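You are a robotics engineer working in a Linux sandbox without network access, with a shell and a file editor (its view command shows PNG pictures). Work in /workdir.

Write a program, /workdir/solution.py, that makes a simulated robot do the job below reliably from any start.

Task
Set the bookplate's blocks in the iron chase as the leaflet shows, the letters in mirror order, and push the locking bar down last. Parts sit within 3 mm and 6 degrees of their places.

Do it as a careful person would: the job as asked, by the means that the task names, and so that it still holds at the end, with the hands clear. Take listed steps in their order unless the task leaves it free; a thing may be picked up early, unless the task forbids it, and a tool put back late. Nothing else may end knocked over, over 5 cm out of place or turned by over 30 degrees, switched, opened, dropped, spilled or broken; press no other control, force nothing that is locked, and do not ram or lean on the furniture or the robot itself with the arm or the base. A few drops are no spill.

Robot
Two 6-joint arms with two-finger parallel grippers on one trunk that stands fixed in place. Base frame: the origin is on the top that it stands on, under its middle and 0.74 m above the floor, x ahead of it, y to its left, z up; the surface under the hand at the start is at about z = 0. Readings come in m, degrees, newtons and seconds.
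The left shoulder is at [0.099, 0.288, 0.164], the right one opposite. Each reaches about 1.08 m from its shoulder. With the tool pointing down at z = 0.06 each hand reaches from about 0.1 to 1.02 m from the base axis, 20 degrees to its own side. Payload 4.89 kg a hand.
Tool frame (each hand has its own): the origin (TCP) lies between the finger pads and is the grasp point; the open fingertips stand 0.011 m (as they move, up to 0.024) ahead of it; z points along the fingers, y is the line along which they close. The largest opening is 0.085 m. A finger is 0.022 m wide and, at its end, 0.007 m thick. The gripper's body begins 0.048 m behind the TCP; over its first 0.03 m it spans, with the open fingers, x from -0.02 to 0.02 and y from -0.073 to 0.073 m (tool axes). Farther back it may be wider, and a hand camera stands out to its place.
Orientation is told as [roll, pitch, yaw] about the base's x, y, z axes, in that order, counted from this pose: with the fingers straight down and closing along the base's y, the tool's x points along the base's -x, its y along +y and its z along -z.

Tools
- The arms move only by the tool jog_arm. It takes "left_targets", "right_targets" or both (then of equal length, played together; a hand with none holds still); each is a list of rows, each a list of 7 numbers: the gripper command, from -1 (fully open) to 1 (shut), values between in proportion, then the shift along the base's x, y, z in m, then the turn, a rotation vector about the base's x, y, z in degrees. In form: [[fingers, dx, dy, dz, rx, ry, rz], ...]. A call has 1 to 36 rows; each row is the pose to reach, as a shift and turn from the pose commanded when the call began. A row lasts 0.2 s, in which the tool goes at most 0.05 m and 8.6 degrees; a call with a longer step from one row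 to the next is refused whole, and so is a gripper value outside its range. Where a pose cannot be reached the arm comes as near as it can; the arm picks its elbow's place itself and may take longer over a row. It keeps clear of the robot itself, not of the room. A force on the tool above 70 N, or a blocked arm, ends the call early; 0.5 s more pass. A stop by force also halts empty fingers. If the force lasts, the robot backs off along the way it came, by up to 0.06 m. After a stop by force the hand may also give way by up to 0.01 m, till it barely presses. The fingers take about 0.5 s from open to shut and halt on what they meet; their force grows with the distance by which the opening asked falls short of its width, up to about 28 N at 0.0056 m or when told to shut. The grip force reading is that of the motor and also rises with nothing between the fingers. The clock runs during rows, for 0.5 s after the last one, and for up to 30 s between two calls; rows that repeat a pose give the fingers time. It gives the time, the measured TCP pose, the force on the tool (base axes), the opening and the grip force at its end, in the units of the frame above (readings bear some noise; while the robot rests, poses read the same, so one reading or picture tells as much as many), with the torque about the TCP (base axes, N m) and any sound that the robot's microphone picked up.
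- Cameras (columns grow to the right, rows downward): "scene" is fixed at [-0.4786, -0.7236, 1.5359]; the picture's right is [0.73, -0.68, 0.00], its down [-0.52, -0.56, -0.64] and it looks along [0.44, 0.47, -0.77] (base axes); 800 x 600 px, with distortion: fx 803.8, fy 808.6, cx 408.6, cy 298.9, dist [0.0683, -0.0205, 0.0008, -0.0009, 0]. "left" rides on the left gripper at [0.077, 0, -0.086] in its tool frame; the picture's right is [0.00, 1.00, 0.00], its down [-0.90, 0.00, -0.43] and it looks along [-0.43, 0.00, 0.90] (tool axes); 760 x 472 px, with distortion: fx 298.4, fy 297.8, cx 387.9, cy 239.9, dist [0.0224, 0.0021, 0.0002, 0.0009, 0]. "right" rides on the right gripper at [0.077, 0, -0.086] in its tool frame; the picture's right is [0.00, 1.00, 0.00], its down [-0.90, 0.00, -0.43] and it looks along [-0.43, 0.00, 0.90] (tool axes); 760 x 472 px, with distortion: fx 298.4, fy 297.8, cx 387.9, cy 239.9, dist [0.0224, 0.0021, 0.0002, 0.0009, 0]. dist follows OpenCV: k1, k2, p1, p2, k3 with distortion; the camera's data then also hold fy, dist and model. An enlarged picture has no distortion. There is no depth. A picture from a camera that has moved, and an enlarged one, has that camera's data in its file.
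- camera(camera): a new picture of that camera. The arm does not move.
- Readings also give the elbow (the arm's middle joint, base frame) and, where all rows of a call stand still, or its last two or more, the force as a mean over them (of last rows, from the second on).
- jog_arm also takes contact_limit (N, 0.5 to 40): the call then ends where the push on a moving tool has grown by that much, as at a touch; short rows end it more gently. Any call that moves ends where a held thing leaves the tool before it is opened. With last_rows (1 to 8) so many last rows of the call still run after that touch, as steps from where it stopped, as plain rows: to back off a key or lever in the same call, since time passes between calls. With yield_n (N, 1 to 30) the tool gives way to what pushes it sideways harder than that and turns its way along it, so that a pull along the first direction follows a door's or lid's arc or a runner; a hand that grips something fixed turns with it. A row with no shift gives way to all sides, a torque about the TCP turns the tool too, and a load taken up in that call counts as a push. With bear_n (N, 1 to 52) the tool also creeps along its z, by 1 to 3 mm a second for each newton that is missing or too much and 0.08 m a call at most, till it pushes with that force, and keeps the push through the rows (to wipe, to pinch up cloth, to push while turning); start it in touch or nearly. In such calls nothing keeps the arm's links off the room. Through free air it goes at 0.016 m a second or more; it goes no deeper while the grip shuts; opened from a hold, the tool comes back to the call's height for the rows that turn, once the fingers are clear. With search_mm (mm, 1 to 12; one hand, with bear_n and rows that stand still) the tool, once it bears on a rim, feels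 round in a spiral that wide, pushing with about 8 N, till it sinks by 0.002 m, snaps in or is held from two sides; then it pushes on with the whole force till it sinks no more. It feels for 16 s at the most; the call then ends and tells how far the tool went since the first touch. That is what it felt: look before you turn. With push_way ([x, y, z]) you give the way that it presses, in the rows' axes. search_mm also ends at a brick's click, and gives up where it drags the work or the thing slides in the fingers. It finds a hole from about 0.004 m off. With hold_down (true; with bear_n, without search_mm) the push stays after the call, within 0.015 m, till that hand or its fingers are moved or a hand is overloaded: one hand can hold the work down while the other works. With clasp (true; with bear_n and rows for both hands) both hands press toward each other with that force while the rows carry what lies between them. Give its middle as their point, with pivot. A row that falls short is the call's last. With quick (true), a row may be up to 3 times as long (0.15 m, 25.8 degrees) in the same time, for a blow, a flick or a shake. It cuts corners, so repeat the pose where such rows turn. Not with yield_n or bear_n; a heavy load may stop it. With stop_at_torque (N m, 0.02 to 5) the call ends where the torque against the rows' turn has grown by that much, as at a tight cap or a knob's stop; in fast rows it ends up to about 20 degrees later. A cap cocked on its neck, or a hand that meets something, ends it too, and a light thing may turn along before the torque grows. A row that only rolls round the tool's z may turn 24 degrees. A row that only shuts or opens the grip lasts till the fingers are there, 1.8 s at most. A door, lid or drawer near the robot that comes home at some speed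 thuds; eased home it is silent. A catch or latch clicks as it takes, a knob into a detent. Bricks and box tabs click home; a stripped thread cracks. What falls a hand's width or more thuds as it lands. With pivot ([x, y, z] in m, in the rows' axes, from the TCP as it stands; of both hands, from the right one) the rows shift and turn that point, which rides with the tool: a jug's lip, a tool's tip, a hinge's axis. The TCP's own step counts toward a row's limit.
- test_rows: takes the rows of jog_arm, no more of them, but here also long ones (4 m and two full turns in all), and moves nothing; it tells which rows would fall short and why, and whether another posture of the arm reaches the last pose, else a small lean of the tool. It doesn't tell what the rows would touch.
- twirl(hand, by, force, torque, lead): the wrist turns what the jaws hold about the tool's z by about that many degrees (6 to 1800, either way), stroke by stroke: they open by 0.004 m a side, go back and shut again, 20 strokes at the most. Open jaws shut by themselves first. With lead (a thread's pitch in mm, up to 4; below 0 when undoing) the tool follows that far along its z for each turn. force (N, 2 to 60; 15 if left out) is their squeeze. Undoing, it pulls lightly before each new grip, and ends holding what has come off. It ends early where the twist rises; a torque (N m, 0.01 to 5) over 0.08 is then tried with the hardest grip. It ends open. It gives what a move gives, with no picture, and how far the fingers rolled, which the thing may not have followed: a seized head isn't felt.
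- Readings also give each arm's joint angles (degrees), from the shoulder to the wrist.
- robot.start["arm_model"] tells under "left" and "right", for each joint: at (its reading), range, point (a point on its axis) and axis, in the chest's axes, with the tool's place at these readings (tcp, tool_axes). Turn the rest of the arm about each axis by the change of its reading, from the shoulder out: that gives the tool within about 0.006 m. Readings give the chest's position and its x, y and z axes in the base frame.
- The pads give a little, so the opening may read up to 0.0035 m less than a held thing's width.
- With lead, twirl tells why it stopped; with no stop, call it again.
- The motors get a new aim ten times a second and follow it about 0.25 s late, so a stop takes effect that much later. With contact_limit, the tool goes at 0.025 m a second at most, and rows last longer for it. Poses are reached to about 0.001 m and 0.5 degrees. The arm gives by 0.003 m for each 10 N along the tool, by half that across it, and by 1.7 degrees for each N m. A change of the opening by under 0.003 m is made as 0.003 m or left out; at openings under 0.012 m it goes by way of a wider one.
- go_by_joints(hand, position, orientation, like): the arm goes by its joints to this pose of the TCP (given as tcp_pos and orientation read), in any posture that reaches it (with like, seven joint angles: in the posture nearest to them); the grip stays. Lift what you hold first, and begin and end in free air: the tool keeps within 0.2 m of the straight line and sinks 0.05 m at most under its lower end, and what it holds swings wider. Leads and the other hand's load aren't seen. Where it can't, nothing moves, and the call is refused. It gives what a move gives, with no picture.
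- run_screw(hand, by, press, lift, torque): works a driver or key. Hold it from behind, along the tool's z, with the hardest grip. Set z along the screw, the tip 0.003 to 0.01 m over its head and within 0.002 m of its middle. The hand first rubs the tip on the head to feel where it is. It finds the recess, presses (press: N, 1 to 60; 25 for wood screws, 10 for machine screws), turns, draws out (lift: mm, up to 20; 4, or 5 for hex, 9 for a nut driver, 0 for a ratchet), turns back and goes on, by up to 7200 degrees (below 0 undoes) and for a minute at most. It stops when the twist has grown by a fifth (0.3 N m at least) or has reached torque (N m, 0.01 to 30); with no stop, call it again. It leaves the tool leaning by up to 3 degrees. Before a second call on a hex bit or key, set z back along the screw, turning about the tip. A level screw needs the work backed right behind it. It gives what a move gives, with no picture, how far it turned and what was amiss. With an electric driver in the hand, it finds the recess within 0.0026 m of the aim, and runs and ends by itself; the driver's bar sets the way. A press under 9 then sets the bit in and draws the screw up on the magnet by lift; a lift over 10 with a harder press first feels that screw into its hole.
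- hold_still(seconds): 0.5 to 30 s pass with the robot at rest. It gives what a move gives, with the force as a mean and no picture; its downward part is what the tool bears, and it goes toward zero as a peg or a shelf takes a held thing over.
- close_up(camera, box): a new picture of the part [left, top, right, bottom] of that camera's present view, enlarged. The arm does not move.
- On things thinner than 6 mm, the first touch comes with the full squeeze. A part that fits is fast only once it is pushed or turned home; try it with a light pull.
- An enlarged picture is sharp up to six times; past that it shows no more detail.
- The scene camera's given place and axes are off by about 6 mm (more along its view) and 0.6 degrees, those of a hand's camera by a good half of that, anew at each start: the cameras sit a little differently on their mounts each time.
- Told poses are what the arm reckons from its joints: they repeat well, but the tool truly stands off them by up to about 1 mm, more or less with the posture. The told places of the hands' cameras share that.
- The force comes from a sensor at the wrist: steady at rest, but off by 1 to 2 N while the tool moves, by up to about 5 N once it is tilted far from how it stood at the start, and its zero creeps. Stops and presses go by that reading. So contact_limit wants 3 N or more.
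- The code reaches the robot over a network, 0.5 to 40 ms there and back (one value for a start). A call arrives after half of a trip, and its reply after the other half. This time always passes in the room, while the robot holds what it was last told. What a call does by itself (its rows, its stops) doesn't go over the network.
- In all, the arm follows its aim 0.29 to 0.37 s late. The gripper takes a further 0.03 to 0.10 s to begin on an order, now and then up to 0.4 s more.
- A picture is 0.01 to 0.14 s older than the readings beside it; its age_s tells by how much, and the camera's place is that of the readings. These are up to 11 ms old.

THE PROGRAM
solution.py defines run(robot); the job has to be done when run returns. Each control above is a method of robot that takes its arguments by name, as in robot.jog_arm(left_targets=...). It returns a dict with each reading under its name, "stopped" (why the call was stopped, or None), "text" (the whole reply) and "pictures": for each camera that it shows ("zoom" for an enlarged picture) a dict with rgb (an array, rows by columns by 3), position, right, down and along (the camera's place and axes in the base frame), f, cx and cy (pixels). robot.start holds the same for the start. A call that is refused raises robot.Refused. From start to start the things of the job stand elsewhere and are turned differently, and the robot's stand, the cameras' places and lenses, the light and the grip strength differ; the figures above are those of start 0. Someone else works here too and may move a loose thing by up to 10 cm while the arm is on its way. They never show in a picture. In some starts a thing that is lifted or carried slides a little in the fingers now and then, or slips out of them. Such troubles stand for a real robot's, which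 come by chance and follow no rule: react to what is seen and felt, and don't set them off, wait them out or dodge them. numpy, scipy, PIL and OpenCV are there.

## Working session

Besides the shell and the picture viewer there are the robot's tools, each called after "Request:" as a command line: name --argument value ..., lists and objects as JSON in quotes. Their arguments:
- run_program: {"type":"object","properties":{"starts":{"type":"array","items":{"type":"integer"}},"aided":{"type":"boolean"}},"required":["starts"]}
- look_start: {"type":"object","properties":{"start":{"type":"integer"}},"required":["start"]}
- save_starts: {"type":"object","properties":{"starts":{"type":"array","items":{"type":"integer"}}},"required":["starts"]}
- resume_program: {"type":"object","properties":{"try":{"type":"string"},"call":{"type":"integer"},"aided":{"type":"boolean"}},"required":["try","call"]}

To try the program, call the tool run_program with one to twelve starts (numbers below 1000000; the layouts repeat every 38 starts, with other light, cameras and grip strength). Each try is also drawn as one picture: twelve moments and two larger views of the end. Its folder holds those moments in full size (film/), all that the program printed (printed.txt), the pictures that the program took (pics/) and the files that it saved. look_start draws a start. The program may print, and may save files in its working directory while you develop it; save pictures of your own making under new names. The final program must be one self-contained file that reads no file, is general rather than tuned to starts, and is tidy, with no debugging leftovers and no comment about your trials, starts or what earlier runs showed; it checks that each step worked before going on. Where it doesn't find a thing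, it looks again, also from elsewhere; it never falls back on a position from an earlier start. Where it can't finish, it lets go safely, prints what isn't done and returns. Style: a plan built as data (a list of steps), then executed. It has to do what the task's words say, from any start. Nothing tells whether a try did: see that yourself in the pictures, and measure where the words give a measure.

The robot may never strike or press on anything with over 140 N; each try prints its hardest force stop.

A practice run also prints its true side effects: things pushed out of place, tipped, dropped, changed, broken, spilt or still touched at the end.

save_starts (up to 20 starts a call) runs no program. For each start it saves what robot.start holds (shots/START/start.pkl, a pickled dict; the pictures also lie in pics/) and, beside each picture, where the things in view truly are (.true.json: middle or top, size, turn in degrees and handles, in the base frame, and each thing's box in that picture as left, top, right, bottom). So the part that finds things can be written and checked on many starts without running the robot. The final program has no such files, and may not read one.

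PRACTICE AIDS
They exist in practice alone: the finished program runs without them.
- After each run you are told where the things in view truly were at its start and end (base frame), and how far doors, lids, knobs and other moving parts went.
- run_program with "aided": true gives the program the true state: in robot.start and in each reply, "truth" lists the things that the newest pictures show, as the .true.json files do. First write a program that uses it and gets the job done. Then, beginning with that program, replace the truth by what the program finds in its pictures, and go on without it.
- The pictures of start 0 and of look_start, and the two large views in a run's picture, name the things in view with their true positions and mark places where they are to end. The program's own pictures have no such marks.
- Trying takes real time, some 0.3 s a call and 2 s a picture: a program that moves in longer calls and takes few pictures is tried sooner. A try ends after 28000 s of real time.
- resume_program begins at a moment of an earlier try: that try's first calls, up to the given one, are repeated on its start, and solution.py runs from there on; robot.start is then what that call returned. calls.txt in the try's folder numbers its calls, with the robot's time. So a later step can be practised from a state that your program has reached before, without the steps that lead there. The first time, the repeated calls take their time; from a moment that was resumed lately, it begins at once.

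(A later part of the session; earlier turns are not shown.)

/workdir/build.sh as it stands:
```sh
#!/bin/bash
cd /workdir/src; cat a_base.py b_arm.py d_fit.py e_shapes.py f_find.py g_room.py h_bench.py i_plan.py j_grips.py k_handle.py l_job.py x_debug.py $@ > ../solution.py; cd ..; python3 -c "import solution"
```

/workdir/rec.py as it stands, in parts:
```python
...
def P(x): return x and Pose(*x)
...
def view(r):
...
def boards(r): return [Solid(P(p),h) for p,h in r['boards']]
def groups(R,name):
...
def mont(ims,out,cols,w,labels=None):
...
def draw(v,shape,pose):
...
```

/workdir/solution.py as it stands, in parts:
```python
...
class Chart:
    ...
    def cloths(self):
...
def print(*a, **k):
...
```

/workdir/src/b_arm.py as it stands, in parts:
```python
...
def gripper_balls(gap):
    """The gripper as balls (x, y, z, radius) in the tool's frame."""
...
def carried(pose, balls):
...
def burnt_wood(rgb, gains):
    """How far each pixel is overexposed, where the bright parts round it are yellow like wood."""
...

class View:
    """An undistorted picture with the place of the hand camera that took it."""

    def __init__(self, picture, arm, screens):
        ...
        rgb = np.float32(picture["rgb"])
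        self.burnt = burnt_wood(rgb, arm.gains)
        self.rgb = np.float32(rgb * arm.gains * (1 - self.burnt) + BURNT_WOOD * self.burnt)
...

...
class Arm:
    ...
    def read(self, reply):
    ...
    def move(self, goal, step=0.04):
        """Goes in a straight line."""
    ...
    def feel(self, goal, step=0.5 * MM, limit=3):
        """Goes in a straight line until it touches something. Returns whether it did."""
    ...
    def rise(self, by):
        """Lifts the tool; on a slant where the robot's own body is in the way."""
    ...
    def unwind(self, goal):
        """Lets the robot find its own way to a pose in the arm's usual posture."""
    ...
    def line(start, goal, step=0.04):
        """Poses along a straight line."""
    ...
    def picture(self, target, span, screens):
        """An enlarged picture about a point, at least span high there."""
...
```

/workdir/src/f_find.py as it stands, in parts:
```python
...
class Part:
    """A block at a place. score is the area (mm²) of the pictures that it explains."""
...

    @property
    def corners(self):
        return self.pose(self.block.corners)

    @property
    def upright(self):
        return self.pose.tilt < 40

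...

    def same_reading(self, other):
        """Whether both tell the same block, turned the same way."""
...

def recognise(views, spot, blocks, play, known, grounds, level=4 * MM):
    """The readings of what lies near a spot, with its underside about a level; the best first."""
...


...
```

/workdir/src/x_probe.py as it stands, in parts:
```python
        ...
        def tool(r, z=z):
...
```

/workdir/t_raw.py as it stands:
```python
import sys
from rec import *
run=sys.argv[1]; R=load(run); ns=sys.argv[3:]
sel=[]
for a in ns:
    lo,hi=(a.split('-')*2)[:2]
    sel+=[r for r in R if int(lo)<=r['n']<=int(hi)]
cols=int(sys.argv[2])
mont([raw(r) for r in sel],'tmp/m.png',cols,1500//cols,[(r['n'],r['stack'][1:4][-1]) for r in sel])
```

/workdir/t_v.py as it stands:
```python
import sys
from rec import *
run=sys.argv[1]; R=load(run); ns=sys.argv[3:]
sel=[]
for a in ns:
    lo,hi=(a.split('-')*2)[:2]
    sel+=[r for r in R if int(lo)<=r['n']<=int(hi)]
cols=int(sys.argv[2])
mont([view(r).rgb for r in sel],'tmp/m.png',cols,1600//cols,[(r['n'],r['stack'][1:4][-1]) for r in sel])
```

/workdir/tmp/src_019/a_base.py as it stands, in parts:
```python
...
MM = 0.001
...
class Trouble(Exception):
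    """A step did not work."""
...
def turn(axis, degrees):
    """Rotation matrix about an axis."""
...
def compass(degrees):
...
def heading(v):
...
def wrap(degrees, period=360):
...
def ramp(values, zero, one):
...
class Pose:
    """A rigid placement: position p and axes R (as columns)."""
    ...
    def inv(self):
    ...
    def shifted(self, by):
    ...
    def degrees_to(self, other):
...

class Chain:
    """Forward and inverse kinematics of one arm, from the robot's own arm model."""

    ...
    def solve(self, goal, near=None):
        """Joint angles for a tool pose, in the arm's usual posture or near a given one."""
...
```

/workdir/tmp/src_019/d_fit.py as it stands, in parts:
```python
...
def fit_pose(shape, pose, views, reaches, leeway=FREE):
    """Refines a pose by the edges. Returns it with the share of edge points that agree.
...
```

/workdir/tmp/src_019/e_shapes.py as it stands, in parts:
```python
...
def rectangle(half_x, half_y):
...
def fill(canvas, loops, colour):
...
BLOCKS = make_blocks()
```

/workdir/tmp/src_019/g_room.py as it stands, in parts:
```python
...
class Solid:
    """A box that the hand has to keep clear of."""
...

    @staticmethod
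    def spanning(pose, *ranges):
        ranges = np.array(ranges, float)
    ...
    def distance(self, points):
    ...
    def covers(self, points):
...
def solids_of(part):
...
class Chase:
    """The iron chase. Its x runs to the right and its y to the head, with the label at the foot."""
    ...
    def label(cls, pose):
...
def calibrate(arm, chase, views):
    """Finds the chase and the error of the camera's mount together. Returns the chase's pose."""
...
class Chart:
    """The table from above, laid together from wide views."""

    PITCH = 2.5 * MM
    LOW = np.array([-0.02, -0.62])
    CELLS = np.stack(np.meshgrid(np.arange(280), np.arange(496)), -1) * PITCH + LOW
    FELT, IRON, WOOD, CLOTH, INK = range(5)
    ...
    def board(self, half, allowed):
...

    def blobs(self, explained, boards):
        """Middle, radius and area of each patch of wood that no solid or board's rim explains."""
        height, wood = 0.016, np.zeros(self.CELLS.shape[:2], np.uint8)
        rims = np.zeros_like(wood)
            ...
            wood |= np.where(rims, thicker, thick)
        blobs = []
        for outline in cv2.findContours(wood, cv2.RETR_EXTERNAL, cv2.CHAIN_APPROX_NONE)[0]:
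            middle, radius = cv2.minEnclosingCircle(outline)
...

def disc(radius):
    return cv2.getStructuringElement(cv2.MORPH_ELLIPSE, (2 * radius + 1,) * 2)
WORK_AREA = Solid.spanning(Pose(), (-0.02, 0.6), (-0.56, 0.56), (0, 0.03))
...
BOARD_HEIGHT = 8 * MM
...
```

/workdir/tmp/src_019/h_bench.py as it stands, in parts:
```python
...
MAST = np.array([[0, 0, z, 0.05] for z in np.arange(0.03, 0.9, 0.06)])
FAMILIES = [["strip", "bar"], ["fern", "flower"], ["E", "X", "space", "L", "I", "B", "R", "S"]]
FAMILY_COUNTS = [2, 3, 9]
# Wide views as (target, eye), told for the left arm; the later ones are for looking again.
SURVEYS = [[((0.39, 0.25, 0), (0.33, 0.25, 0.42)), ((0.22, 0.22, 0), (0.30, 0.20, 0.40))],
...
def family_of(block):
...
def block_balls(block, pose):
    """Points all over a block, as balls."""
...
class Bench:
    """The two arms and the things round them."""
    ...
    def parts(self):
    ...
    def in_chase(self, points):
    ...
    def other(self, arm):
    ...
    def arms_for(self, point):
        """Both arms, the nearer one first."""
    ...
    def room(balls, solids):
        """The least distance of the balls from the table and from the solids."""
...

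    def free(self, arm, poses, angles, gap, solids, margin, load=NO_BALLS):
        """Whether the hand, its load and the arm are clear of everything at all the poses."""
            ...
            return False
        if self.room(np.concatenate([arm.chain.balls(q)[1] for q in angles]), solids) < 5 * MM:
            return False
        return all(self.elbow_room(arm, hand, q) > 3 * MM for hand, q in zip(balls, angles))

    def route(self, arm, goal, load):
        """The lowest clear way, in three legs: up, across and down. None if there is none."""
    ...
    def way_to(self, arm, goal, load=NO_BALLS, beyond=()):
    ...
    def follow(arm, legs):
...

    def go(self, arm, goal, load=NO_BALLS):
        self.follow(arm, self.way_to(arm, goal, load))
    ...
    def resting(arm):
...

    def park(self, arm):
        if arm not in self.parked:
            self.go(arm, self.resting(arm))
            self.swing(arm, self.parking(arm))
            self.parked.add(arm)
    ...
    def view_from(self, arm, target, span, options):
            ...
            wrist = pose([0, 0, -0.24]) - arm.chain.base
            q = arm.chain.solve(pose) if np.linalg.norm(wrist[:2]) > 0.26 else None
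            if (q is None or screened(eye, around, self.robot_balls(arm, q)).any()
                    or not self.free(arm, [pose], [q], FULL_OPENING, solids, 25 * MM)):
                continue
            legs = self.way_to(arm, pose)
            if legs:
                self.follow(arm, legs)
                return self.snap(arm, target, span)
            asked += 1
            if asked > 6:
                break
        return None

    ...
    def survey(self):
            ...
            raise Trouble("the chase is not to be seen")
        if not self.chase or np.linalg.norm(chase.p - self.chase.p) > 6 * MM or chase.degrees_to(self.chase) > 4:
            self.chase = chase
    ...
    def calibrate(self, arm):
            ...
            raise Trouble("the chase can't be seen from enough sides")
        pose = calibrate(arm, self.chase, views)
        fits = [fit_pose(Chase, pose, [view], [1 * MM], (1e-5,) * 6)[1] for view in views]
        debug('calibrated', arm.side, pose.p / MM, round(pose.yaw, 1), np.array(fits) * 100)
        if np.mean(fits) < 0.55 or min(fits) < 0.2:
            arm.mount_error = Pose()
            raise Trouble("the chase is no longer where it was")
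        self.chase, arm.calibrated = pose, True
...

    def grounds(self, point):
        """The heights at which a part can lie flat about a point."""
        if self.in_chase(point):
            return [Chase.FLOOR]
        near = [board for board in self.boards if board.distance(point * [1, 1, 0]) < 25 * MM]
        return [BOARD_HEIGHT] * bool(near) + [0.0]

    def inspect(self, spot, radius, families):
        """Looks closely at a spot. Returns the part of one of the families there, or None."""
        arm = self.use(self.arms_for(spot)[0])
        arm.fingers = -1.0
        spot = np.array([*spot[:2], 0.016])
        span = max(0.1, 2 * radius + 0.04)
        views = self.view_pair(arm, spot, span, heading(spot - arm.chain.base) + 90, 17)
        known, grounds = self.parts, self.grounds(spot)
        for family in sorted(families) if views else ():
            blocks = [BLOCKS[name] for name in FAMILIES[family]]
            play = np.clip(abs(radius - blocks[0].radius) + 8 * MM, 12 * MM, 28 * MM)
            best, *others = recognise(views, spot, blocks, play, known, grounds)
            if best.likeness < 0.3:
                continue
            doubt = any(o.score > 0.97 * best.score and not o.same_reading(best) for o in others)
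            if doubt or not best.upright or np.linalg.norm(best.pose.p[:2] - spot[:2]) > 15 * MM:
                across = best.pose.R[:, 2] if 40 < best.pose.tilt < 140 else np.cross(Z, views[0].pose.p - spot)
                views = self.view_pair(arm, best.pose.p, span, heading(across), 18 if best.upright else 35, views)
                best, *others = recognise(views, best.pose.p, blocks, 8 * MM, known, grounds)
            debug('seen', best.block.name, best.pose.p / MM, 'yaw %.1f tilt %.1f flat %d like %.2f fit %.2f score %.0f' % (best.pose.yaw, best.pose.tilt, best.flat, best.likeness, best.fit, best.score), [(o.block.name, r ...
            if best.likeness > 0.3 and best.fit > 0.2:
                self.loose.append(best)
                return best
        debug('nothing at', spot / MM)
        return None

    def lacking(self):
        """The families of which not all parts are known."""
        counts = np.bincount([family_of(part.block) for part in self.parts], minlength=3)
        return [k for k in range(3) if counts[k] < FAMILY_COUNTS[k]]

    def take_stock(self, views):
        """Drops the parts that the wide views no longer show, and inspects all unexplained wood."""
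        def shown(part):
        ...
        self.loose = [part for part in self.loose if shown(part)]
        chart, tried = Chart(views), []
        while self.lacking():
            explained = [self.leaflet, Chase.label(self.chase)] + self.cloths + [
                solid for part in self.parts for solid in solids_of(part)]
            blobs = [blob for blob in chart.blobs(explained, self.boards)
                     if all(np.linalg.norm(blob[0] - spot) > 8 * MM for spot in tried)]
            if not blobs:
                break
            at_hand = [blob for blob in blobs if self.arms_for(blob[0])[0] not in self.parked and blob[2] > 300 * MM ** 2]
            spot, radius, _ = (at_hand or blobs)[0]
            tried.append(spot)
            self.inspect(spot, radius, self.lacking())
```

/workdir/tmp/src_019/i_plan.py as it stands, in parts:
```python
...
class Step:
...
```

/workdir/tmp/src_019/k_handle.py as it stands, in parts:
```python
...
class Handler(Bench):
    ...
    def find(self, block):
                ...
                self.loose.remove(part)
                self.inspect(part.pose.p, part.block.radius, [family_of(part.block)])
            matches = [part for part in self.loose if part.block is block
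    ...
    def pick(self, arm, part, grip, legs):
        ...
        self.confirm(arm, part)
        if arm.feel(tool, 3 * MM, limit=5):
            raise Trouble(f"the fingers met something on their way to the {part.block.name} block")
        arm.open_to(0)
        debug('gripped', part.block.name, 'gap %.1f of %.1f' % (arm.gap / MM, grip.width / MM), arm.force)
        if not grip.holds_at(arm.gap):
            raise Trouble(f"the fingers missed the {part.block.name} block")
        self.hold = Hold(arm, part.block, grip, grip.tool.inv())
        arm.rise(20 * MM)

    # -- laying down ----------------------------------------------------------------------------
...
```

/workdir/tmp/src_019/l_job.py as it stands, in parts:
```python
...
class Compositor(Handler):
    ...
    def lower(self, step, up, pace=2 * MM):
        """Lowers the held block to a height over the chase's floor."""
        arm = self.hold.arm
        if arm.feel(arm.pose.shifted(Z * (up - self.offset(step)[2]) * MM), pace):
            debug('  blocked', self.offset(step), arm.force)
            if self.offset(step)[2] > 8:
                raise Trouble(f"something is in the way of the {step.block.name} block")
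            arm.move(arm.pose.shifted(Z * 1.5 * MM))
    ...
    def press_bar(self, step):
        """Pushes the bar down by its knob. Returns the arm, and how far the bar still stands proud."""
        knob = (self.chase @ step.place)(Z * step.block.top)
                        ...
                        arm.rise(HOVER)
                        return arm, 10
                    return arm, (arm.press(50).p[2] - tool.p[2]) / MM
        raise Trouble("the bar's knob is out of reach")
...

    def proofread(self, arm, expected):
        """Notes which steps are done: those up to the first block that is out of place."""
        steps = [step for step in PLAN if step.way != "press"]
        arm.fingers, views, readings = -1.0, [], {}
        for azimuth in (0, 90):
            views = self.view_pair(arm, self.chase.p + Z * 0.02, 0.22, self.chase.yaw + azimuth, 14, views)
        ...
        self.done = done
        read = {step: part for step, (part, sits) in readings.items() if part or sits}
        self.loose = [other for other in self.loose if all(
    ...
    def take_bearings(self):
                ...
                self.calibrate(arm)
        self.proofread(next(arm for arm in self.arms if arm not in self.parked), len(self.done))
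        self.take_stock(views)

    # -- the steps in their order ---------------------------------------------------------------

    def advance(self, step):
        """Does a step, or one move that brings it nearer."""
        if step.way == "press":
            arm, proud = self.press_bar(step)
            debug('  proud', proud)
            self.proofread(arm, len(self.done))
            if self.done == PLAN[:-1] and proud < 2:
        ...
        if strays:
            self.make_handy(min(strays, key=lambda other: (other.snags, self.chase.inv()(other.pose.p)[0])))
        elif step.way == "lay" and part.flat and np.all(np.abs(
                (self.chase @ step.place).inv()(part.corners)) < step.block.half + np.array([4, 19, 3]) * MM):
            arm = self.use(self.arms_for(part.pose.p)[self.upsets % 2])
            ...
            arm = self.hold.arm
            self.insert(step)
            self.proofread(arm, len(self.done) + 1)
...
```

```bash
cd /workdir; cat > ed.py <<'EOF'
def sub(f,a,b):
    s=open('/workdir/src/'+f).read(); assert s.count(a)==1,(f,a,s.count(a)); open('/workdir/src/'+f,'w').write(s.replace(a,b))
def between(f,a,z,b):
    "replace from a up to (not including) z"
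    s=open('/workdir/src/'+f).read(); assert s.count(a)==1,(f,a,s.count(a)); i=s.index(a); j=s.index(z,i+1) if z else len(s)
    open('/workdir/src/'+f,'w').write(s[:i]+b+s[j:])
EOF
python3 - <<'EOF'
from ed import *
# --- chart: spots
between('g_room.py','    def blobs(self, explained, boards):','        height, wood =','''    def unexplained(self, explained, boards):
        """The cells with wood that no solid or board's rim explains."""
''')
sub('g_room.py','height, wood = 0.016, np.zeros(self.CELLS.shape[:2], np.uint8)','height, wood = self.PART_HEIGHT, np.zeros(self.CELLS.shape[:2], np.uint8)')
sub('g_room.py','''    PITCH = 2.5 * MM
''','''    PITCH = 2.5 * MM
    PART_HEIGHT = 16 * MM
''')
between('g_room.py','        blobs = []\n','def disc(radius)','''        return wood & (self.CELLS[..., 0] > 0.06)

    def fitting(self, patch, block):
        """The cell at which a block's footprint fills a part of a patch best, or None."""
        half = int(block.radius / self.PITCH) + 3
        patch, best = np.pad(np.float32(patch), half), (0.45, None)
        for yaw in np.arange(0, 180, 0.3 / block.radius):
            inner, outer = np.zeros((2, 2 * half + 1, 2 * half + 1), np.float32)
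            for pattern, more in ((inner, 0), (outer, 6 * MM)):
                outline = rectangle(*block.half[:2] + more) @ turn(Z, yaw)[:2, :2].T
                fill(pattern, [outline / self.PITCH + half], 1)
            pattern = inner / inner.sum() - 0.5 * (outer - inner) / (outer - inner).sum()
            _, score, _, cell = cv2.minMaxLoc(cv2.matchTemplate(patch, pattern, cv2.TM_CCORR))
            best = max(best, (score, cell), key=lambda option: option[0])
        return best[1]

    def spots(self, explained, boards, blocks):
        """Where parts may lie, as (middle, radius, area of the patch), the largest patches first."""
        wood, spots = self.unexplained(explained, boards), []
        for outline in cv2.findContours(wood, cv2.RETR_EXTERNAL, cv2.CHAIN_APPROX_NONE)[0]:
            area = cv2.contourArea(outline)
            if area * self.PITCH ** 2 < 120 * MM ** 2:
                continue
            left, top, width, height = cv2.boundingRect(outline)
            middle, radius = cv2.minEnclosingCircle(outline)
            circles = [(middle, radius * self.PITCH)] if radius * self.PITCH < 0.13 else []
            solid = area > 0.5 * np.prod(cv2.minAreaRect(outline)[1])
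            for block in blocks:  # a patch may be several parts that touch
                cell = self.fitting(wood[top:top + height, left:left + width], block)
                if cell and radius * self.PITCH > block.radius + 8 * MM:
                    circles.insert(len(circles) - (not solid), (np.add(cell, (left, top)), block.radius + 8 * MM))
            spots += [(np.r_[np.array(cell) * self.PITCH + self.LOW, self.PART_HEIGHT], radius,
                       area * self.PITCH ** 2) for cell, radius in circles]
        return sorted((spot for spot in spots if WORK_AREA.covers(spot[0])), key=lambda spot: -spot[2])


''')
# --- bench
sub('h_bench.py','''FAMILIES = [''','''COLLAR_RADIUS, COLLAR_HEIGHTS = 101 * MM, (36 * MM, 98 * MM)  # keeps things off each arm's base
FAMILIES = [''')
sub('h_bench.py','''    def free(self, arm,''','''    def collar_room(self, points):
        """The least distance of the points from the collars and the space under them."""
        apart = cdist(points[:, :2], [arm.chain.base[:2] for arm in self.arms]).min(axis=1)
        return np.maximum(apart - COLLAR_RADIUS, points[:, 2] - COLLAR_HEIGHTS[1]).min(initial=1)

    def free(self, arm,''')
sub('h_bench.py','''        if self.room(np.concatenate([arm.chain.balls(q)[1] for q in angles]), solids) < 5 * MM:
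            return False
''','''        if self.room(np.concatenate([arm.chain.balls(q)[1] for q in angles]), solids) < 5 * MM:
            return False
        if self.collar_room(np.concatenate([pose(load[:, :3]) for pose in poses])) < 2 * MM:
            return False
''')
between('h_bench.py','    def go(self, arm, goal','    @staticmethod\n    def resting','')
sub('h_bench.py','''    def park(self, arm):
        if arm not in self.parked:
            self.go(arm, self.resting(arm))
''','''    def rest(self, arm):
        legs = self.way_to(arm, self.resting(arm))
        if legs:
            self.follow(arm, legs)
        else:
            arm.rise(max(0.0, 0.25 - arm.pose.p[2]))
            arm.unwind(self.resting(arm))

    def park(self, arm):
        if arm not in self.parked:
            self.rest(arm)
''')
sub('h_bench.py','''            q = arm.chain.solve(pose) if np.linalg.norm(wrist[:2]) > 0.26 else None
''','''            q = arm.chain.solve(pose) if np.linalg.norm(wrist[:2]) > 0.26 and pose.p[0] > 0.03 else None
''')
sub('h_bench.py','''            legs = self.way_to(arm, pose)
            if legs:
                self.follow(arm, legs)
                views.append(self.snap(arm, target * mirror, 0.4))
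''','''            legs = self.way_to(arm, pose)
            if not legs:
                self.rest(arm)
                legs = self.way_to(arm, pose)
            if legs:
                self.follow(arm, legs)
                views.append(self.snap(arm, target * mirror, 0.4))
''')
sub('h_bench.py','''        if not self.chase or np''','''        if any(arm.calibrated for arm in self.arms) and chase.degrees_to(self.chase) > 120:
            chase = chase @ HALF_TURN  # a block on the rim looks like the label
        if not self.chase or np''')
between('h_bench.py','        pose = calibrate(arm, self.chase, views)','        debug(\'calibrated','''        pose = calibrate(arm, self.chase, views)
        fits, opposite = ([fit_pose(Chase, way, [view], [1 * MM], (1e-5,) * 6)[1] for view in views]
                          for way in (pose, pose @ HALF_TURN))
        if np.mean(opposite) > np.mean(fits):
            pose, fits = calibrate(arm, pose @ HALF_TURN, views), opposite
''')
sub('a_base.py','''class Chain:''','''HALF_TURN = Pose(R=turn(Z, 180))


class Chain:''')
between('h_bench.py','    def grounds(self, point):','    def lacking(self):','''    def grounds(self, point):
        """The heights at which a part can lie flat about a point."""
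        tops = [part.pose.p[2] + part.block.top for part in self.parts
                if part.upright and solids_of(part)[0].covers(point)]
        if self.in_chase(point):
            return [Chase.FLOOR, Chase.RIM] + tops
        near = [board for board in self.boards if board.distance(point * [1, 1, 0]) < 25 * MM]
        return [BOARD_HEIGHT] * bool(near) + [0.0] + tops

    def readings(self, views, spot, family, play, levels):
        """The ways to read what lies near a spot, the best first; none sticks in a known part."""
        blocks, known = [BLOCKS[name] for name in FAMILIES[family]], self.parts
        found = [part for level in levels
                 for part in recognise(views, spot, blocks, play, known, self.grounds(spot), level)
                 if all(solids_of(other)[0].distance(part.pose.p) > 3 * MM for other in known)]
        return sorted(found, key=lambda part: -part.score)

    def identify(self, views, spot, radius, families, levels):
        """The readings of the first family that fits, on the lowest level where that is clear."""
        found = []
        for tried, family in itertools.product((levels[:1], levels[1:]), sorted(families)):
            if not found or family == family_of(found[0].block) and not found[0].certain:
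                play = np.clip(abs(radius - BLOCKS[FAMILIES[family][0]].radius) + 8 * MM, 12 * MM, 28 * MM)
                more = self.readings(views, spot, family, play, tried)
                if more and more[0].likeness > 0.3:
                    found = sorted(found + more, key=lambda part: -part.score)
        return found

    def inspect(self, spot, radius, families, levels=LEVELS):
        """Looks closely at a spot, and notes the part of one of the families that lies there."""
        arm = self.use(self.arms_for(spot)[0])
        arm.fingers = -1.0
        spot = np.array([*spot[:2], levels[0] + 12 * MM])
        span = max(0.1, 2 * radius + 0.04)
        views = self.view_pair(arm, spot, span, heading(spot - arm.chain.base) + 35 + 55 * self.surveys, 17)
        found = self.identify(views, spot, radius, families, levels) if views else []
        if found:
            best = found[0]
            if (not best.upright or best.likeness < 0.5 or np.linalg.norm((best.pose.p - spot)[:2]) > 15 * MM
                    or any(part.score > 0.97 * best.score and not part.same_reading(best) for part in found)):
                across = best.pose.R[:, 2] if 40 < best.pose.tilt < 140 else np.cross(Z, views[0].pose.p - spot)
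                views = self.view_pair(arm, best.pose.p, span, heading(across), 18 if best.upright else 35, views)
                level = max(levels[0], best.pose.p[2] - 14 * MM)
                found = self.readings(views, best.pose.p, family_of(best.block), 8 * MM, [level])
        if found:
            best, *others = found
            debug('seen', best.block.name, best.pose.p / MM, 'yaw %.1f tilt %.1f flat %d like %.2f fit %.2f score %.0f' % (best.pose.yaw, best.pose.tilt, best.flat, best.likeness, best.fit, best.score), [(o.block.name, round(o.pose.tilt), round(o.score)) for o in others if not o.same_reading(best)][:1], len(views))
        if found and found[0].likeness > 0.3 and found[0].fit > 0.2:
            self.loose.append(found[0])
        else:
            debug('nothing at', spot / MM)

''')
sub('h_bench.py','''# Wide views''','''LEVELS = np.array([4, 16, 28]) * MM  # a part may lie on the ground, on the chase's rim or on a block
# Wide views''')
sub('f_find.py','''    @property
    def up(self):''','''    @property
    def certain(self):
        return self.flat and self.likeness > 0.65

    @property
    def up(self):''')
sub('f_find.py','grounds, level=4 * MM):','grounds, level):')
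between('h_bench.py','        chart, tried = Chart(views), []',None,'''        chart, tried = Chart(views), []
        while self.lacking():
            explained = [self.leaflet, Chase.label(self.chase)] + self.cloths + [
                solid for part in self.parts for solid in solids_of(part)]
            samples = [BLOCKS[FAMILIES[family][0]] for family in self.lacking()]
            spots = [spot for spot in chart.spots(explained, self.boards, samples)
                     if all(np.linalg.norm(spot[0] - other) > 8 * MM for other in tried)]
            if not spots:
                break
            at_hand = [spot for spot in spots
                       if self.arms_for(spot[0])[0] not in self.parked and spot[2] > 300 * MM ** 2]
            spot, radius, _ = (at_hand or spots)[0]
            tried.append(spot)
            self.inspect(spot, radius, self.lacking())
        tried = []
        for part in self.parts[::-1]:  # what is still lacking may have fallen onto another part
            if self.lacking() and all(np.linalg.norm(part.pose.p - other) > 30 * MM for other in tried):
                tried.append(part.pose.p)
                self.inspect(part.pose.p, 45 * MM, self.lacking(), LEVELS[:0:-1])
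''')
# --- handling
sub('k_handle.py','''        if arm.feel(tool, 3 * MM, limit=5):
            raise Trouble(f"the fingers met something on their way to the {part.block.name} block")
''','''        if arm.feel(tool, 3 * MM, limit=5):
            if arm.pose.p[2] - tool.p[2] > 3 * MM:
                raise Trouble(f"the fingers met something on their way to the {part.block.name} block")
            arm.move(arm.pose.shifted(Z * 1 * MM))
''')
sub('k_handle.py','''        self.hold = Hold(arm, part.block, grip, grip.tool.inv())
        arm.rise(20 * MM)
''','''        self.hold = Hold(arm, part.block, grip, arm.pose.inv() @ part.pose if touched else grip.tool.inv())
        self.draw_out()
        arm.rise(20 * MM)

    def draw_out(self):
        """Moves the held block from under an arm's collar, where it would catch when lifted."""
        arm, points = self.hold.arm, self.hold.arm.pose(self.hold.load[:, :3])
        if self.collar_room(points) > 6 * MM:
            return
        lift = Z * np.clip(COLLAR_HEIGHTS[0] - 7 * MM - points[:, 2].max(), 0, 9 * MM)
        outward = heading(self.hold.pose.p - self.arms_for(self.hold.pose.p)[0].chain.base)
        balls, solids = carried(arm.pose, np.r_[gripper_balls(arm.gap), self.hold.load]), self.solids()
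        ways = [lift + compass(outward + aside) * far for far in np.arange(4, 50, 4) * MM
                for aside in (0, 25, -25, 50, -50)]
        ways = [way for way in ways if self.collar_room(points + way) > 6 * MM]
        way = max(ways, key=lambda way: min(0.0, self.room(balls + np.r_[way, 0], solids)), default=lift)
        debug('draw out', way / MM)
        start = arm.pose
        arm.play([start.shifted(lift)] + arm.line(start.shifted(lift), start.shifted(way), 3 * MM),
                 contact_limit=8)
''')
sub('k_handle.py','''        if arm.feel(tool, 3 * MM, limit=5):
''','''        touched = arm.feel(tool, 3 * MM, limit=5)
        if touched:
''')
sub('k_handle.py','''                self.inspect(part.pose.p, part.block.radius, [family_of(part.block)])''','''                self.inspect(part.pose.p, part.block.radius, [family_of(part.block)])''')
# --- job
sub('l_job.py','if self.offset(step)[2] > 8:\n                raise Trouble(f"something','if self.offset(step)[2] > up + 6.5:\n                raise Trouble(f"something')
sub('l_job.py','''        self.proofread(next(arm for arm in self.arms if arm not in self.parked), len(self.done))
        self.take_stock(views)
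''','''        self.take_stock(views)
        count = len(self.done)
        self.proofread(count)
        if len(self.done) != count:
            self.take_stock(views)
''')
sub('l_job.py','''    def proofread(self, arm, expected):
        """Notes which steps are done: those up to the first block that is out of place."""
        steps = [step for step in PLAN if step.way != "press"]
        arm.fingers, views, readings = -1.0, [], {}
''','''    def buried(self, step):
        """Whether a loose part lies on top of a step's block."""
        top = Solid(self.chase @ step.place.shifted(Z * 0.03), step.block.half * [1, 1, 0] + Z * 0.02)
        return any(part.pose.p[2] > 21 * MM and top.distance(block_balls(part.block, part.pose)[:, :3]).min() < 3 * MM
                   for part in self.loose)

    def proofread(self, expected):
        """Notes which steps are done: those up to the first block that is out of place."""
        arm = min(self.arms, key=lambda arm: arm in self.parked)
        steps = [step for step in PLAN if step.way != "press"]
        arm.fingers, views = -1.0, []
        readings = {step: (None, True) for step in self.done if self.buried(step)}
''')
sub('l_job.py','''        read = {step: part for step, (part, sits) in readings.items() if part or sits}''','''        read = {step: part for step, (part, sits) in readings.items() if part or step in done}''')
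s=open('src/l_job.py').read()
s=s.replace('self.proofread(arm, ','self.proofread(')
open('src/l_job.py','w').write(s)
sub('l_job.py','''            arm = self.hold.arm
            self.insert(step)''','''            self.insert(step)''')
sub('l_job.py','''self.chase.inv()(other.pose.p)[0])))
''','''self.chase.inv()(other.pose.p)[0])))
            self.proofread(len(self.done))
''')
sub('l_job.py','''min(strays, key=lambda other: (other.snags, self''','''min(strays, key=lambda other: (
                other.snags, other.pose.p[2] < 21 * MM, self''')
sub('l_job.py','arm, proud = self.press_bar(step)','proud = self.press_bar(step)')
sub('l_job.py','Returns the arm, and how far','Returns how far')
sub('l_job.py','return arm, 10','return 10')
sub('l_job.py','return arm, (arm.press','return (arm.press')
EOF
./build.sh; grep -n "self.go(" src/*.py; sed -n 80,120p t_mock.py; cat t_rec2.py | head -40
```

```text
            R=S.turning(Z,Z+out*np.tan(np.radians(t['tilt'])))@R
        p=p-R[:,2]*(b.top-b.half[2])/2
        part=S.Part(b,S.Pose(p,R),1,1,1,t['tilt']<8); part.pose.p[2]-=min(0,part.corners[:,2].min()); c.loose.append(part)
    return {p.block.name for p in c.loose}
def one(l,seed=0,vision=False):
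    st=pickle.load(open(f'shots/{l if l!=36 else 74}/start.pkl','rb')); r=Robot(st); c=r.c=C(r); c.robot=r; c.vision=vision; c.ins=[]
    world(c,l,np.random.default_rng(seed+l)); LOG.clear(); t0=time.time()
    have=[p.block for p in c.loose]; plan=[]
    for s in S.PLAN:
        if s.block in have: have.remove(s.block); plan.append(s)
    c.have=[p.block for p in c.loose]
    if not c.chase: print(l,'no chase'); return
    global LAST; LAST=c
    try: c.carry_out(); c.withdraw()
    except Exception as e: print('  EXC',e if str(e)=='survey' else traceback.format_exc()[-900:])
    print(l,f'{len(c.done)}/{len(plan)} calls {r.n} t {r.t:.0f} cpu {time.time()-t0:.0f}',' ; '.join(x[8:].replace('askew False','').replace('[0. 0. 1.]','') for x in LOG if x.startswith('restage')),flush=True)
if __name__=='__main__':
    for l in sys.argv[2:]: one(int(l),int(sys.argv[1].rstrip('v')),sys.argv[1].endswith('v'))
from rec import *
import truthdb, time
from multiprocessing import Pool
def kind(n):
    if n.startswith('letter'): return n.split()[1].upper()
    for k in ('space','fern','flower','strip','bar'):
        if k in n: return k
def one(d):
    R=load(d[5:]); T=[t for t in truthdb.layout(int(d.split('start')[1])%38) if kind(t['name'])]
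    out=[]
    for g in groups(R,'inspect'):
        r=g[0]
        if 'prepare' not in r['stack']: continue
        t=min(T,key=lambda t:np.linalg.norm((np.array(t['centre'])-r['target'])[:2])); k=kind(t['name'])
        dist=np.linalg.norm((np.array(t['centre'])-r['target'])[:2])
        if dist>0.04: out.append((d[5:],'nothing',r['target'])); continue
        vs=[view(x) for x in g]; B=Bench.__new__(Bench); B.chase=P(r['chase']); B.boards=boards(r)
        bl=[BLOCKS[n] for n in FAMILIES[family_of(BLOCKS[k])]]
        radius=(r['span']-0.04)/2
        play=max(dist+3*MM,12*MM)
        rs=recognise(vs[:2],r['target'],bl,play,parts(r),B.grounds(r['target']))
        if len(vs)>2: rs=recognise(vs,rs[0].pose.p,bl,8*MM,parts(r),B.grounds(r['target']))
        b=rs[0]; o=[x for x in rs if not x.same_reading(b)][:1]
        per=180 if b.block.two_way else 360
        c=b.pose(Z*(b.block.top-b.block.half[2])/2)
        e=np.linalg.norm((c-t['centre'])[:2])/MM
        ok=b.block.name==k and abs(b.pose.tilt-t['tilt'])<3 and (t['tilt']>45 or abs(wrap(b.pose.yaw-t['yaw'],per))<3) and e<2.2
        out.append((d[5:],k,ok,b.likeness,b.fit,o[0].score/b.score if o else 0,e,'%s %s %s tilt %.0f -> %s tilt %.0f dyaw %.1f err %.1f like %.2f fit %.2f nv %d | %s'%(d[5:],'  ' if ok else '!!',k,t['tilt'],b.block.name,b.pose.tilt,wrap(b.pose.yaw-t['yaw'],per),e,b.likeness,b.fit,len(vs),[(x.block.name,round(x.pose.tilt),round(x.score/b.score,2)) for x in o]),
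           [draw(v,b.block,b.pose) for v in vs[:2]] if not ok else []))
    return out
ds=[d for p in sys.argv[1:] for d in sorted(glob.glob(p)) if not d.endswith('017_start25')]
A=sum(Pool(2).map(one,ds,1),[]); ims=[]; lab=[]
for a in A:
    if a[1]=='nothing': print(a)
    elif not a[2] or a[3]<.5 or a[4]<.4 or a[5]>.93: print(a[7]); ims+=a[8]; lab+=[a[0]+a[1]]*len(a[8])
A=[a for a in A if a[1]!='nothing']
print(len(A),'ok',sum(a[2] for a in A),'like %.3f fit %.3f margin %.3f err %.2f'%tuple(np.mean([a[3:7] for a in A],axis=0)))
if ims: mont(ims[:24],'tmp/m.jpg',4,460,lab)
```

```bash
cd /workdir; ./build.sh && grep -c "" solution.py && grep -n "def spots\|def identify\|def draw_out\|def buried\|def unwind\|def burnt_wood\|def rest(" solution.py
cat > t_spots.py <<'EOF'
from rec import *
import truthdb
from multiprocessing import Pool
def kind(n):
    if n.startswith('letter'): return n.split()[1].upper()
    for k in ('space','fern','flower','strip','bar'):
        if k in n: return k
def one(d):
    R=load(d[5:]); T=[t for t in truthdb.layout(int(d.split('start')[1])%38) if kind(t['name'])]
    sv=[r for r in R if 'survey' in r['stack']][:4]; r=next(r for r in R if 'inspect' in r['stack'])
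    ch=Chart([view(x) for x in sv]); bs=boards(r)
    ex=[Solid(P(r['leaflet'][0]),r['leaflet'][1]),Chase.label(P(r['chase']))]+ch.cloths()
    sp=ch.spots(ex,bs,[BLOCKS[f[0]] for f in FAMILIES])
    miss=[(kind(t['name']),int(1000*min(np.linalg.norm((s[0]-t['centre'])[:2]) for s in sp))) for t in T]
    extra=[(s[0][:2]*1000).astype(int).tolist()+[int(s[1]*1000),int(s[2]*1e6)] for s in sp if min(np.linalg.norm((s[0]-t['centre'])[:2]) for t in T)>0.016]
    return '%s %d spots, far %s extra %s'%(d[5:],len(sp),[m for m in miss if m[1]>12],extra)
for l in Pool(2).imap(one,[d for p in sys.argv[1:] for d in sorted(glob.glob(p))]): print(l)
EOF
python3 t_spots.py 'runs/01[89]_*' 'runs/022*'
```

```text
2421
233:def burnt_wood(rgb, gains):
372:    def unwind(self, goal):
1227:    def spots(self, explained, boards, blocks):
1398:    def rest(self, arm):
1555:    def identify(self, views, spot, radius, families, levels):
1868:    def draw_out(self):
2242:    def buried(self, step):
018_start0 20 spots, far [] extra [[399, -104, 51, 3746], [440, -104, 31, 3746], [450, -209, 31, 3703], [87, -224, 31, 3328], [415, -327, 31, 3143], [277, -167, 31, 2500]]
018_start1 20 spots, far [] extra [[180, -337, 49, 3868], [180, -355, 31, 3868], [362, -310, 31, 3303], [390, -430, 31, 3284], [385, -209, 31, 2896], [274, -360, 31, 2328]]
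018_start10 20 spots, far [] extra [[215, -255, 49, 3734], [132, -320, 31, 3734], [367, -250, 31, 3262], [475, -164, 31, 3187], [380, -120, 31, 3078], [277, -235, 31, 2575]]
018_start20 20 spots, far [('bar', 14)] extra [[237, -322, 49, 3615], [310, -325, 31, 3615], [410, -190, 31, 3490], [397, -322, 31, 2921], [277, -232, 31, 2403], [452, -277, 31, 2093]]
018_start25 19 spots, far [('flower', 20), ('bar', 16)] extra [[420, -292, 74, 6559], [442, -342, 31, 6559], [121, -297, 64, 3284], [150, -310, 49, 3284], [77, -282, 31, 3284], [282, -272, 31, 3106], [277, -190, 31, 2387], [86, 275, 21, 775]]
018_start3 20 spots, far [('bar', 21)] extra [[182, -190, 49, 3965], [160, -300, 31, 3965], [176, -240, 81, 3965], [195, -109, 31, 3756], [415, -282, 31, 3112], [357, -107, 31, 3056], [269, -222, 31, 2403]]
018_start5 21 spots, far [] extra [[197, -297, 49, 3778], [99, -257, 31, 3778], [315, -180, 31, 3046], [372, -297, 31, 3018], [422, -167, 31, 2981], [279, -272, 31, 1893], [363, -73, 55, 356]]
019_start40 21 spots, far [('I', 17)] extra [[132, -274, 31, 4200], [372, -175, 31, 3068], [370, -387, 31, 2843], [279, -202, 31, 2703], [307, -300, 31, 2653], [188, 240, 33, 2068], [433, 84, 8, 125]]
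019_start42 20 spots, far [] extra [[227, -287, 49, 3600], [124, -292, 31, 3600], [372, -290, 31, 3331], [350, -130, 31, 3250], [464, -310, 31, 2990], [274, -190, 31, 2275], [140, 296, 20, 553]]
019_start44 21 spots, far [('flower', 27)] extra [[437, -263, 72, 6581], [404, -292, 31, 6581], [337, -159, 31, 3656], [197, -242, 49, 3656], [122, -312, 31, 3656], [285, -144, 31, 2371], [350, -94, 30, 643], [442, 253, 8, 125]]
019_start45 22 spots, far [] extra [[150, -235, 49, 3821], [160, -222, 31, 3821], [330, -235, 31, 2884], [459, -209, 31, 2868], [467, -305, 31, 2868], [347, -125, 49, 2712], [360, -112, 31, 2712], [381, -88, 61, 306]]
019_start46 19 spots, far [('fern', 37)] extra [[391, -253, 72, 7121], [450, -247, 31, 7121], [187, -334, 49, 3893], [190, -350, 31, 3893], [345, -172, 31, 2912], [157, 372, 20, 700]]
019_start47 14 spots, far [('flower', 92), ('strip', 88), ('bar', 160)] extra [[435, -367, 31, 33050], [274, -370, 87, 33050], [445, -397, 31, 3071], [122, 285, 21, 693]]
019_start49 21 spots, far [] extra [[140, -290, 49, 3759], [165, -185, 31, 3759], [377, -175, 31, 3553], [334, -295, 31, 3071], [470, -214, 31, 3000], [277, -235, 31, 2421], [432, -97, 11, 200]]
019_start50 21 spots, far [] extra [[177, -372, 49, 5056], [175, -390, 31, 5056], [282, -317, 31, 3181], [334, -237, 31, 2912], [334, -417, 31, 2912], [225, -252, 31, 2143]]
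019_start51 22 spots, far [] extra [[435, -92, 31, 4031], [192, -312, 31, 3796], [360, -144, 31, 3234], [445, -290, 31, 3006], [272, -245, 31, 2303], [432, -69, 31, 868], [332, -72, 117, 868]]
019_start52 19 spots, far [('flower', 37)] extra [[382, -123, 80, 7984], [427, -99, 31, 7984], [212, -290, 49, 3796], [105, -269, 31, 3796], [267, -267, 31, 2331], [420, -295, 31, 2287]]
019_start53 20 spots, far [] extra [[285, -190, 31, 3128], [420, -285, 31, 3012], [312, -362, 31, 3009], [113, -303, 60, 2928], [72, -292, 31, 2928], [222, -187, 31, 2284], [105, 312, 21, 462]]
019_start54 21 spots, far [] extra [[182, -342, 31, 4031], [417, -107, 31, 3496], [350, -87, 85, 3496], [330, -212, 31, 3171], [492, -237, 31, 3065], [279, -164, 31, 2471], [147, 286, 20, 731]]
022_start4 19 spots, far [('bar', 57)] extra [[257, -274, 49, 5950], [124, -292, 31, 5950], [194, -221, 118, 5950], [365, -297, 31, 3296], [350, -122, 31, 3046], [462, -310, 31, 2903], [137, 295, 20, 546]]
```

```bash
cd /workdir; python3 - <<'EOF'
from rec import *
ims=[]
for run,ns in (('019_start47',(22,25,131,143)),('018_start20',(169,438)),('019_start50',(125,)),('019_start52',(230,))):
    R=load(run)
    for r in R:
        if r['n'] in ns:
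            v=view(r); im=v.rgb.copy(); im[...,2]=np.where(v.burnt[...,0]>0.5,0,im[...,2]); ims.append(im)
mont(ims,'tmp/m.png',3,500)
EOF
```

```text
(no output)
```

View /workdir/tmp/m.png

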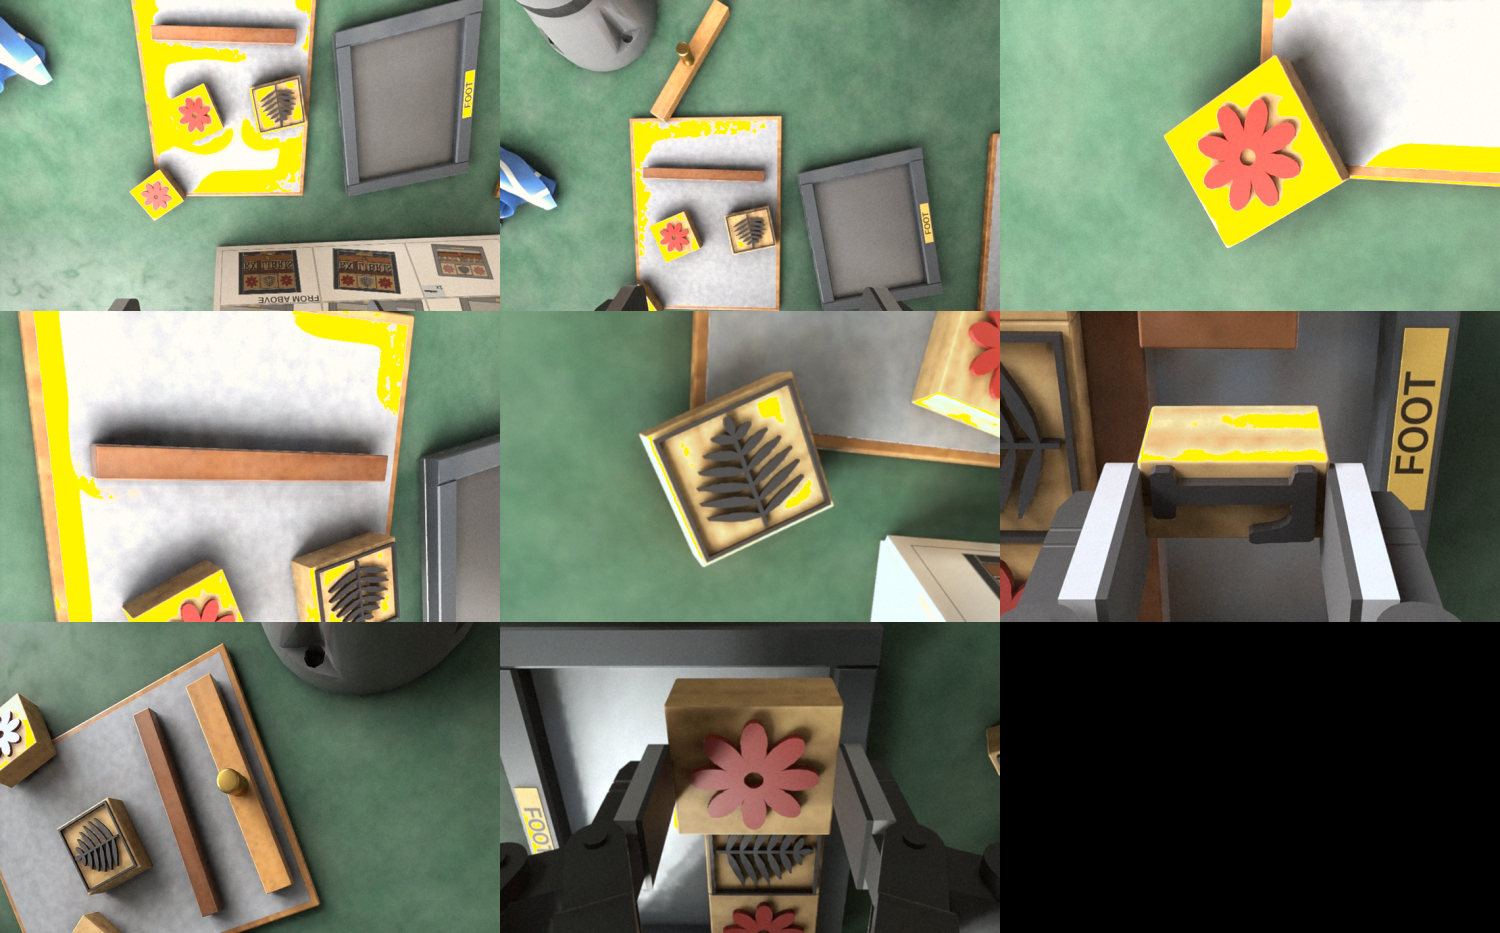

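```bash
cd /workdir; python3 - <<'EOF'
from ed import *
between('b_arm.py','def burnt_wood(rgb, gains):','class View:','''def burnt_wood(rgb, width):
    """How far each pixel is overexposed wood. White that is wider than width pixels is not wood."""
    red, green, blue = np.moveaxis(cv2.blur(rgb, (3, 3)), 2, 0)
    white = np.uint8((blue > 185) & (red - blue < 25))
    wide = cv2.morphologyEx(white, cv2.MORPH_OPEN, np.ones((width, width), np.uint8))
    wide = white & cv2.dilate(wide, np.ones((width, width), np.uint8))
    return (ramp(np.minimum(red, green), 228, 246) * (1 - wide))[..., None]


''')
sub('b_arm.py','burnt_wood(rgb, arm.gains)','burnt_wood(rgb, int(picture["f"] / 25))')
EOF
python3 - <<'EOF'
from rec import *
ims=[]
for run,ns in (('019_start47',(22,25,131,143)),('018_start20',(169,)),('019_start50',(125,))):
    R=load(run)
    for r in R:
        if r['n'] in ns:
            v=view(r); im=v.rgb.copy(); im[...,2]=np.where(v.burnt[...,0]>0.5,0,im[...,2]); ims.append(im)
mont(ims,'tmp/m.png',3,420)
EOF
python3 t_spots.py runs/019_start47
cat > t_id.py <<'EOF'
from rec import *
import truthdb, time
from multiprocessing import Pool
def kind(n):
    if n.startswith('letter'): return n.split()[1].upper()
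    for k in ('space','fern','flower','strip','bar'):
        if k in n: return k
def bench(r):
    B=Bench.__new__(Bench); B.chase=P(r['chase']); B.boards=boards(r); B.loose=[Part(BLOCKS[n],P(p),1) for n,p in r['loose']]; B.done=[PLAN[k] for k in r['placed']]
    return B
def one(d):
    R=load(d[5:]); T=[t for t in truthdb.layout(int(d.split('start')[1])%38) if kind(t['name'])]
    out=[]; first=next((r['n'] for r in R if 'pick' in r['stack']),9999)
    for g in groups(R,'inspect'):
        r=g[0]
        if r['n']>first: break
        t=min(T,key=lambda t:np.linalg.norm((np.array(t['centre'])-r['target'])[:2])); k=kind(t['name'])
        dist=np.linalg.norm((np.array(t['centre'])-r['target'])[:2])
        if dist>0.04: continue
        vs=[view(x) for x in g]; B=bench(r); radius=(r['span']-0.04)/2 if r['span']>0.101 else 0.025; t0=time.process_time()
        rs=B.identify(vs[:2],r['target'],radius,B.lacking(),LEVELS)
        if len(vs)>2 and rs: rs=B.readings(vs,rs[0].pose.p,family_of(rs[0].block),8*MM,[max(4*MM,rs[0].pose.p[2]-14*MM)])
        if not rs: out.append((d[5:],k,False,0,0,0,0,0,'%s %s NOT FOUND'%(d[5:],k),[v.rgb for v in vs[:2]])); continue
        b=rs[0]; o=[x for x in rs if not x.same_reading(b)][:1]
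        per=180 if b.block.two_way else 360
        c=b.pose(Z*(b.block.top-b.block.half[2])/2)
        e=np.linalg.norm((c-t['centre'])[:2])/MM
        ok=b.block.name==k and abs(b.pose.tilt-t['tilt'])<3.5 and (t['tilt']>45 or abs(wrap(b.pose.yaw-t['yaw'],per))<3) and e<2.5
        out.append((d[5:],k,ok,b.likeness,b.fit,o[0].score/b.score if o else 0,e,time.process_time()-t0,'%s %s %s tilt %.0f -> %s tilt %.0f dyaw %.1f err %.1f dz %.1f like %.2f fit %.2f nv %d | %s'%(d[5:],'  ' if ok else '!!',k,t['tilt'],b.block.name,b.pose.tilt,wrap(b.pose.yaw-t['yaw'],per),e,(c[2]-t['centre'][2])/MM,b.likeness,b.fit,len(vs),[(x.block.name,round(x.pose.tilt),round(x.score/b.score,2)) for x in o]),
           [draw(v,b.block,b.pose) for v in vs[:2]] if not ok else []))
    return out
if __name__=='__main__':
    ds=[d for p in sys.argv[1:] for d in sorted(glob.glob(p))]
    A=sum(Pool(2).map(one,ds,1),[]); ims=[]; lab=[]
    for a in A:
        if not a[2] or a[3]<.45 or a[4]<.3: print(a[8]); ims+=a[9]; lab+=[a[0]+a[1]]*len(a[9])
    print(len(A),'ok',sum(a[2] for a in A),'like %.3f fit %.3f margin %.3f err %.2f cpu %.1f'%tuple(np.mean([a[3:8] for a in A],axis=0)))
    if ims: mont(ims[:24],'tmp/m2.png',4,400,lab)
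EOF
timeout 570 python3 t_id.py 'runs/019_start4*' runs/018_start20
```

```text
019_start47 20 spots, far [] extra [[172, -322, 49, 4112], [80, -265, 31, 4112], [347, -195, 31, 3746], [445, -397, 31, 3078], [337, -337, 31, 2959], [272, -224, 31, 2678], [122, 285, 21, 693]]
019_start40 !! bar tilt 5 -> bar tilt 4 dyaw 0.4 err 3.1 dz 0.2 like 0.95 fit 0.81 nv 2 | [('bar', 78, np.float64(0.68))]
019_start44 !! B tilt 90 -> E tilt 94 dyaw -14.5 err 1.1 dz 1.7 like 0.92 fit 0.46 nv 4 | [('B', 90, np.float32(1.0))]
019_start47 !! strip tilt 0 -> strip tilt 0 dyaw -1.2 err 4.4 dz -0.1 like 0.72 fit 0.28 nv 2 | [('strip', 3, np.float32(-0.63))]
019_start49 !! strip tilt 0 -> strip tilt 0 dyaw -0.5 err 4.6 dz 0.1 like 0.75 fit 0.79 nv 2 | [('bar', 90, np.float32(-0.61))]
109 ok 105 like 0.797 fit 0.636 margin 0.655 err 0.93 cpu 5.8
```

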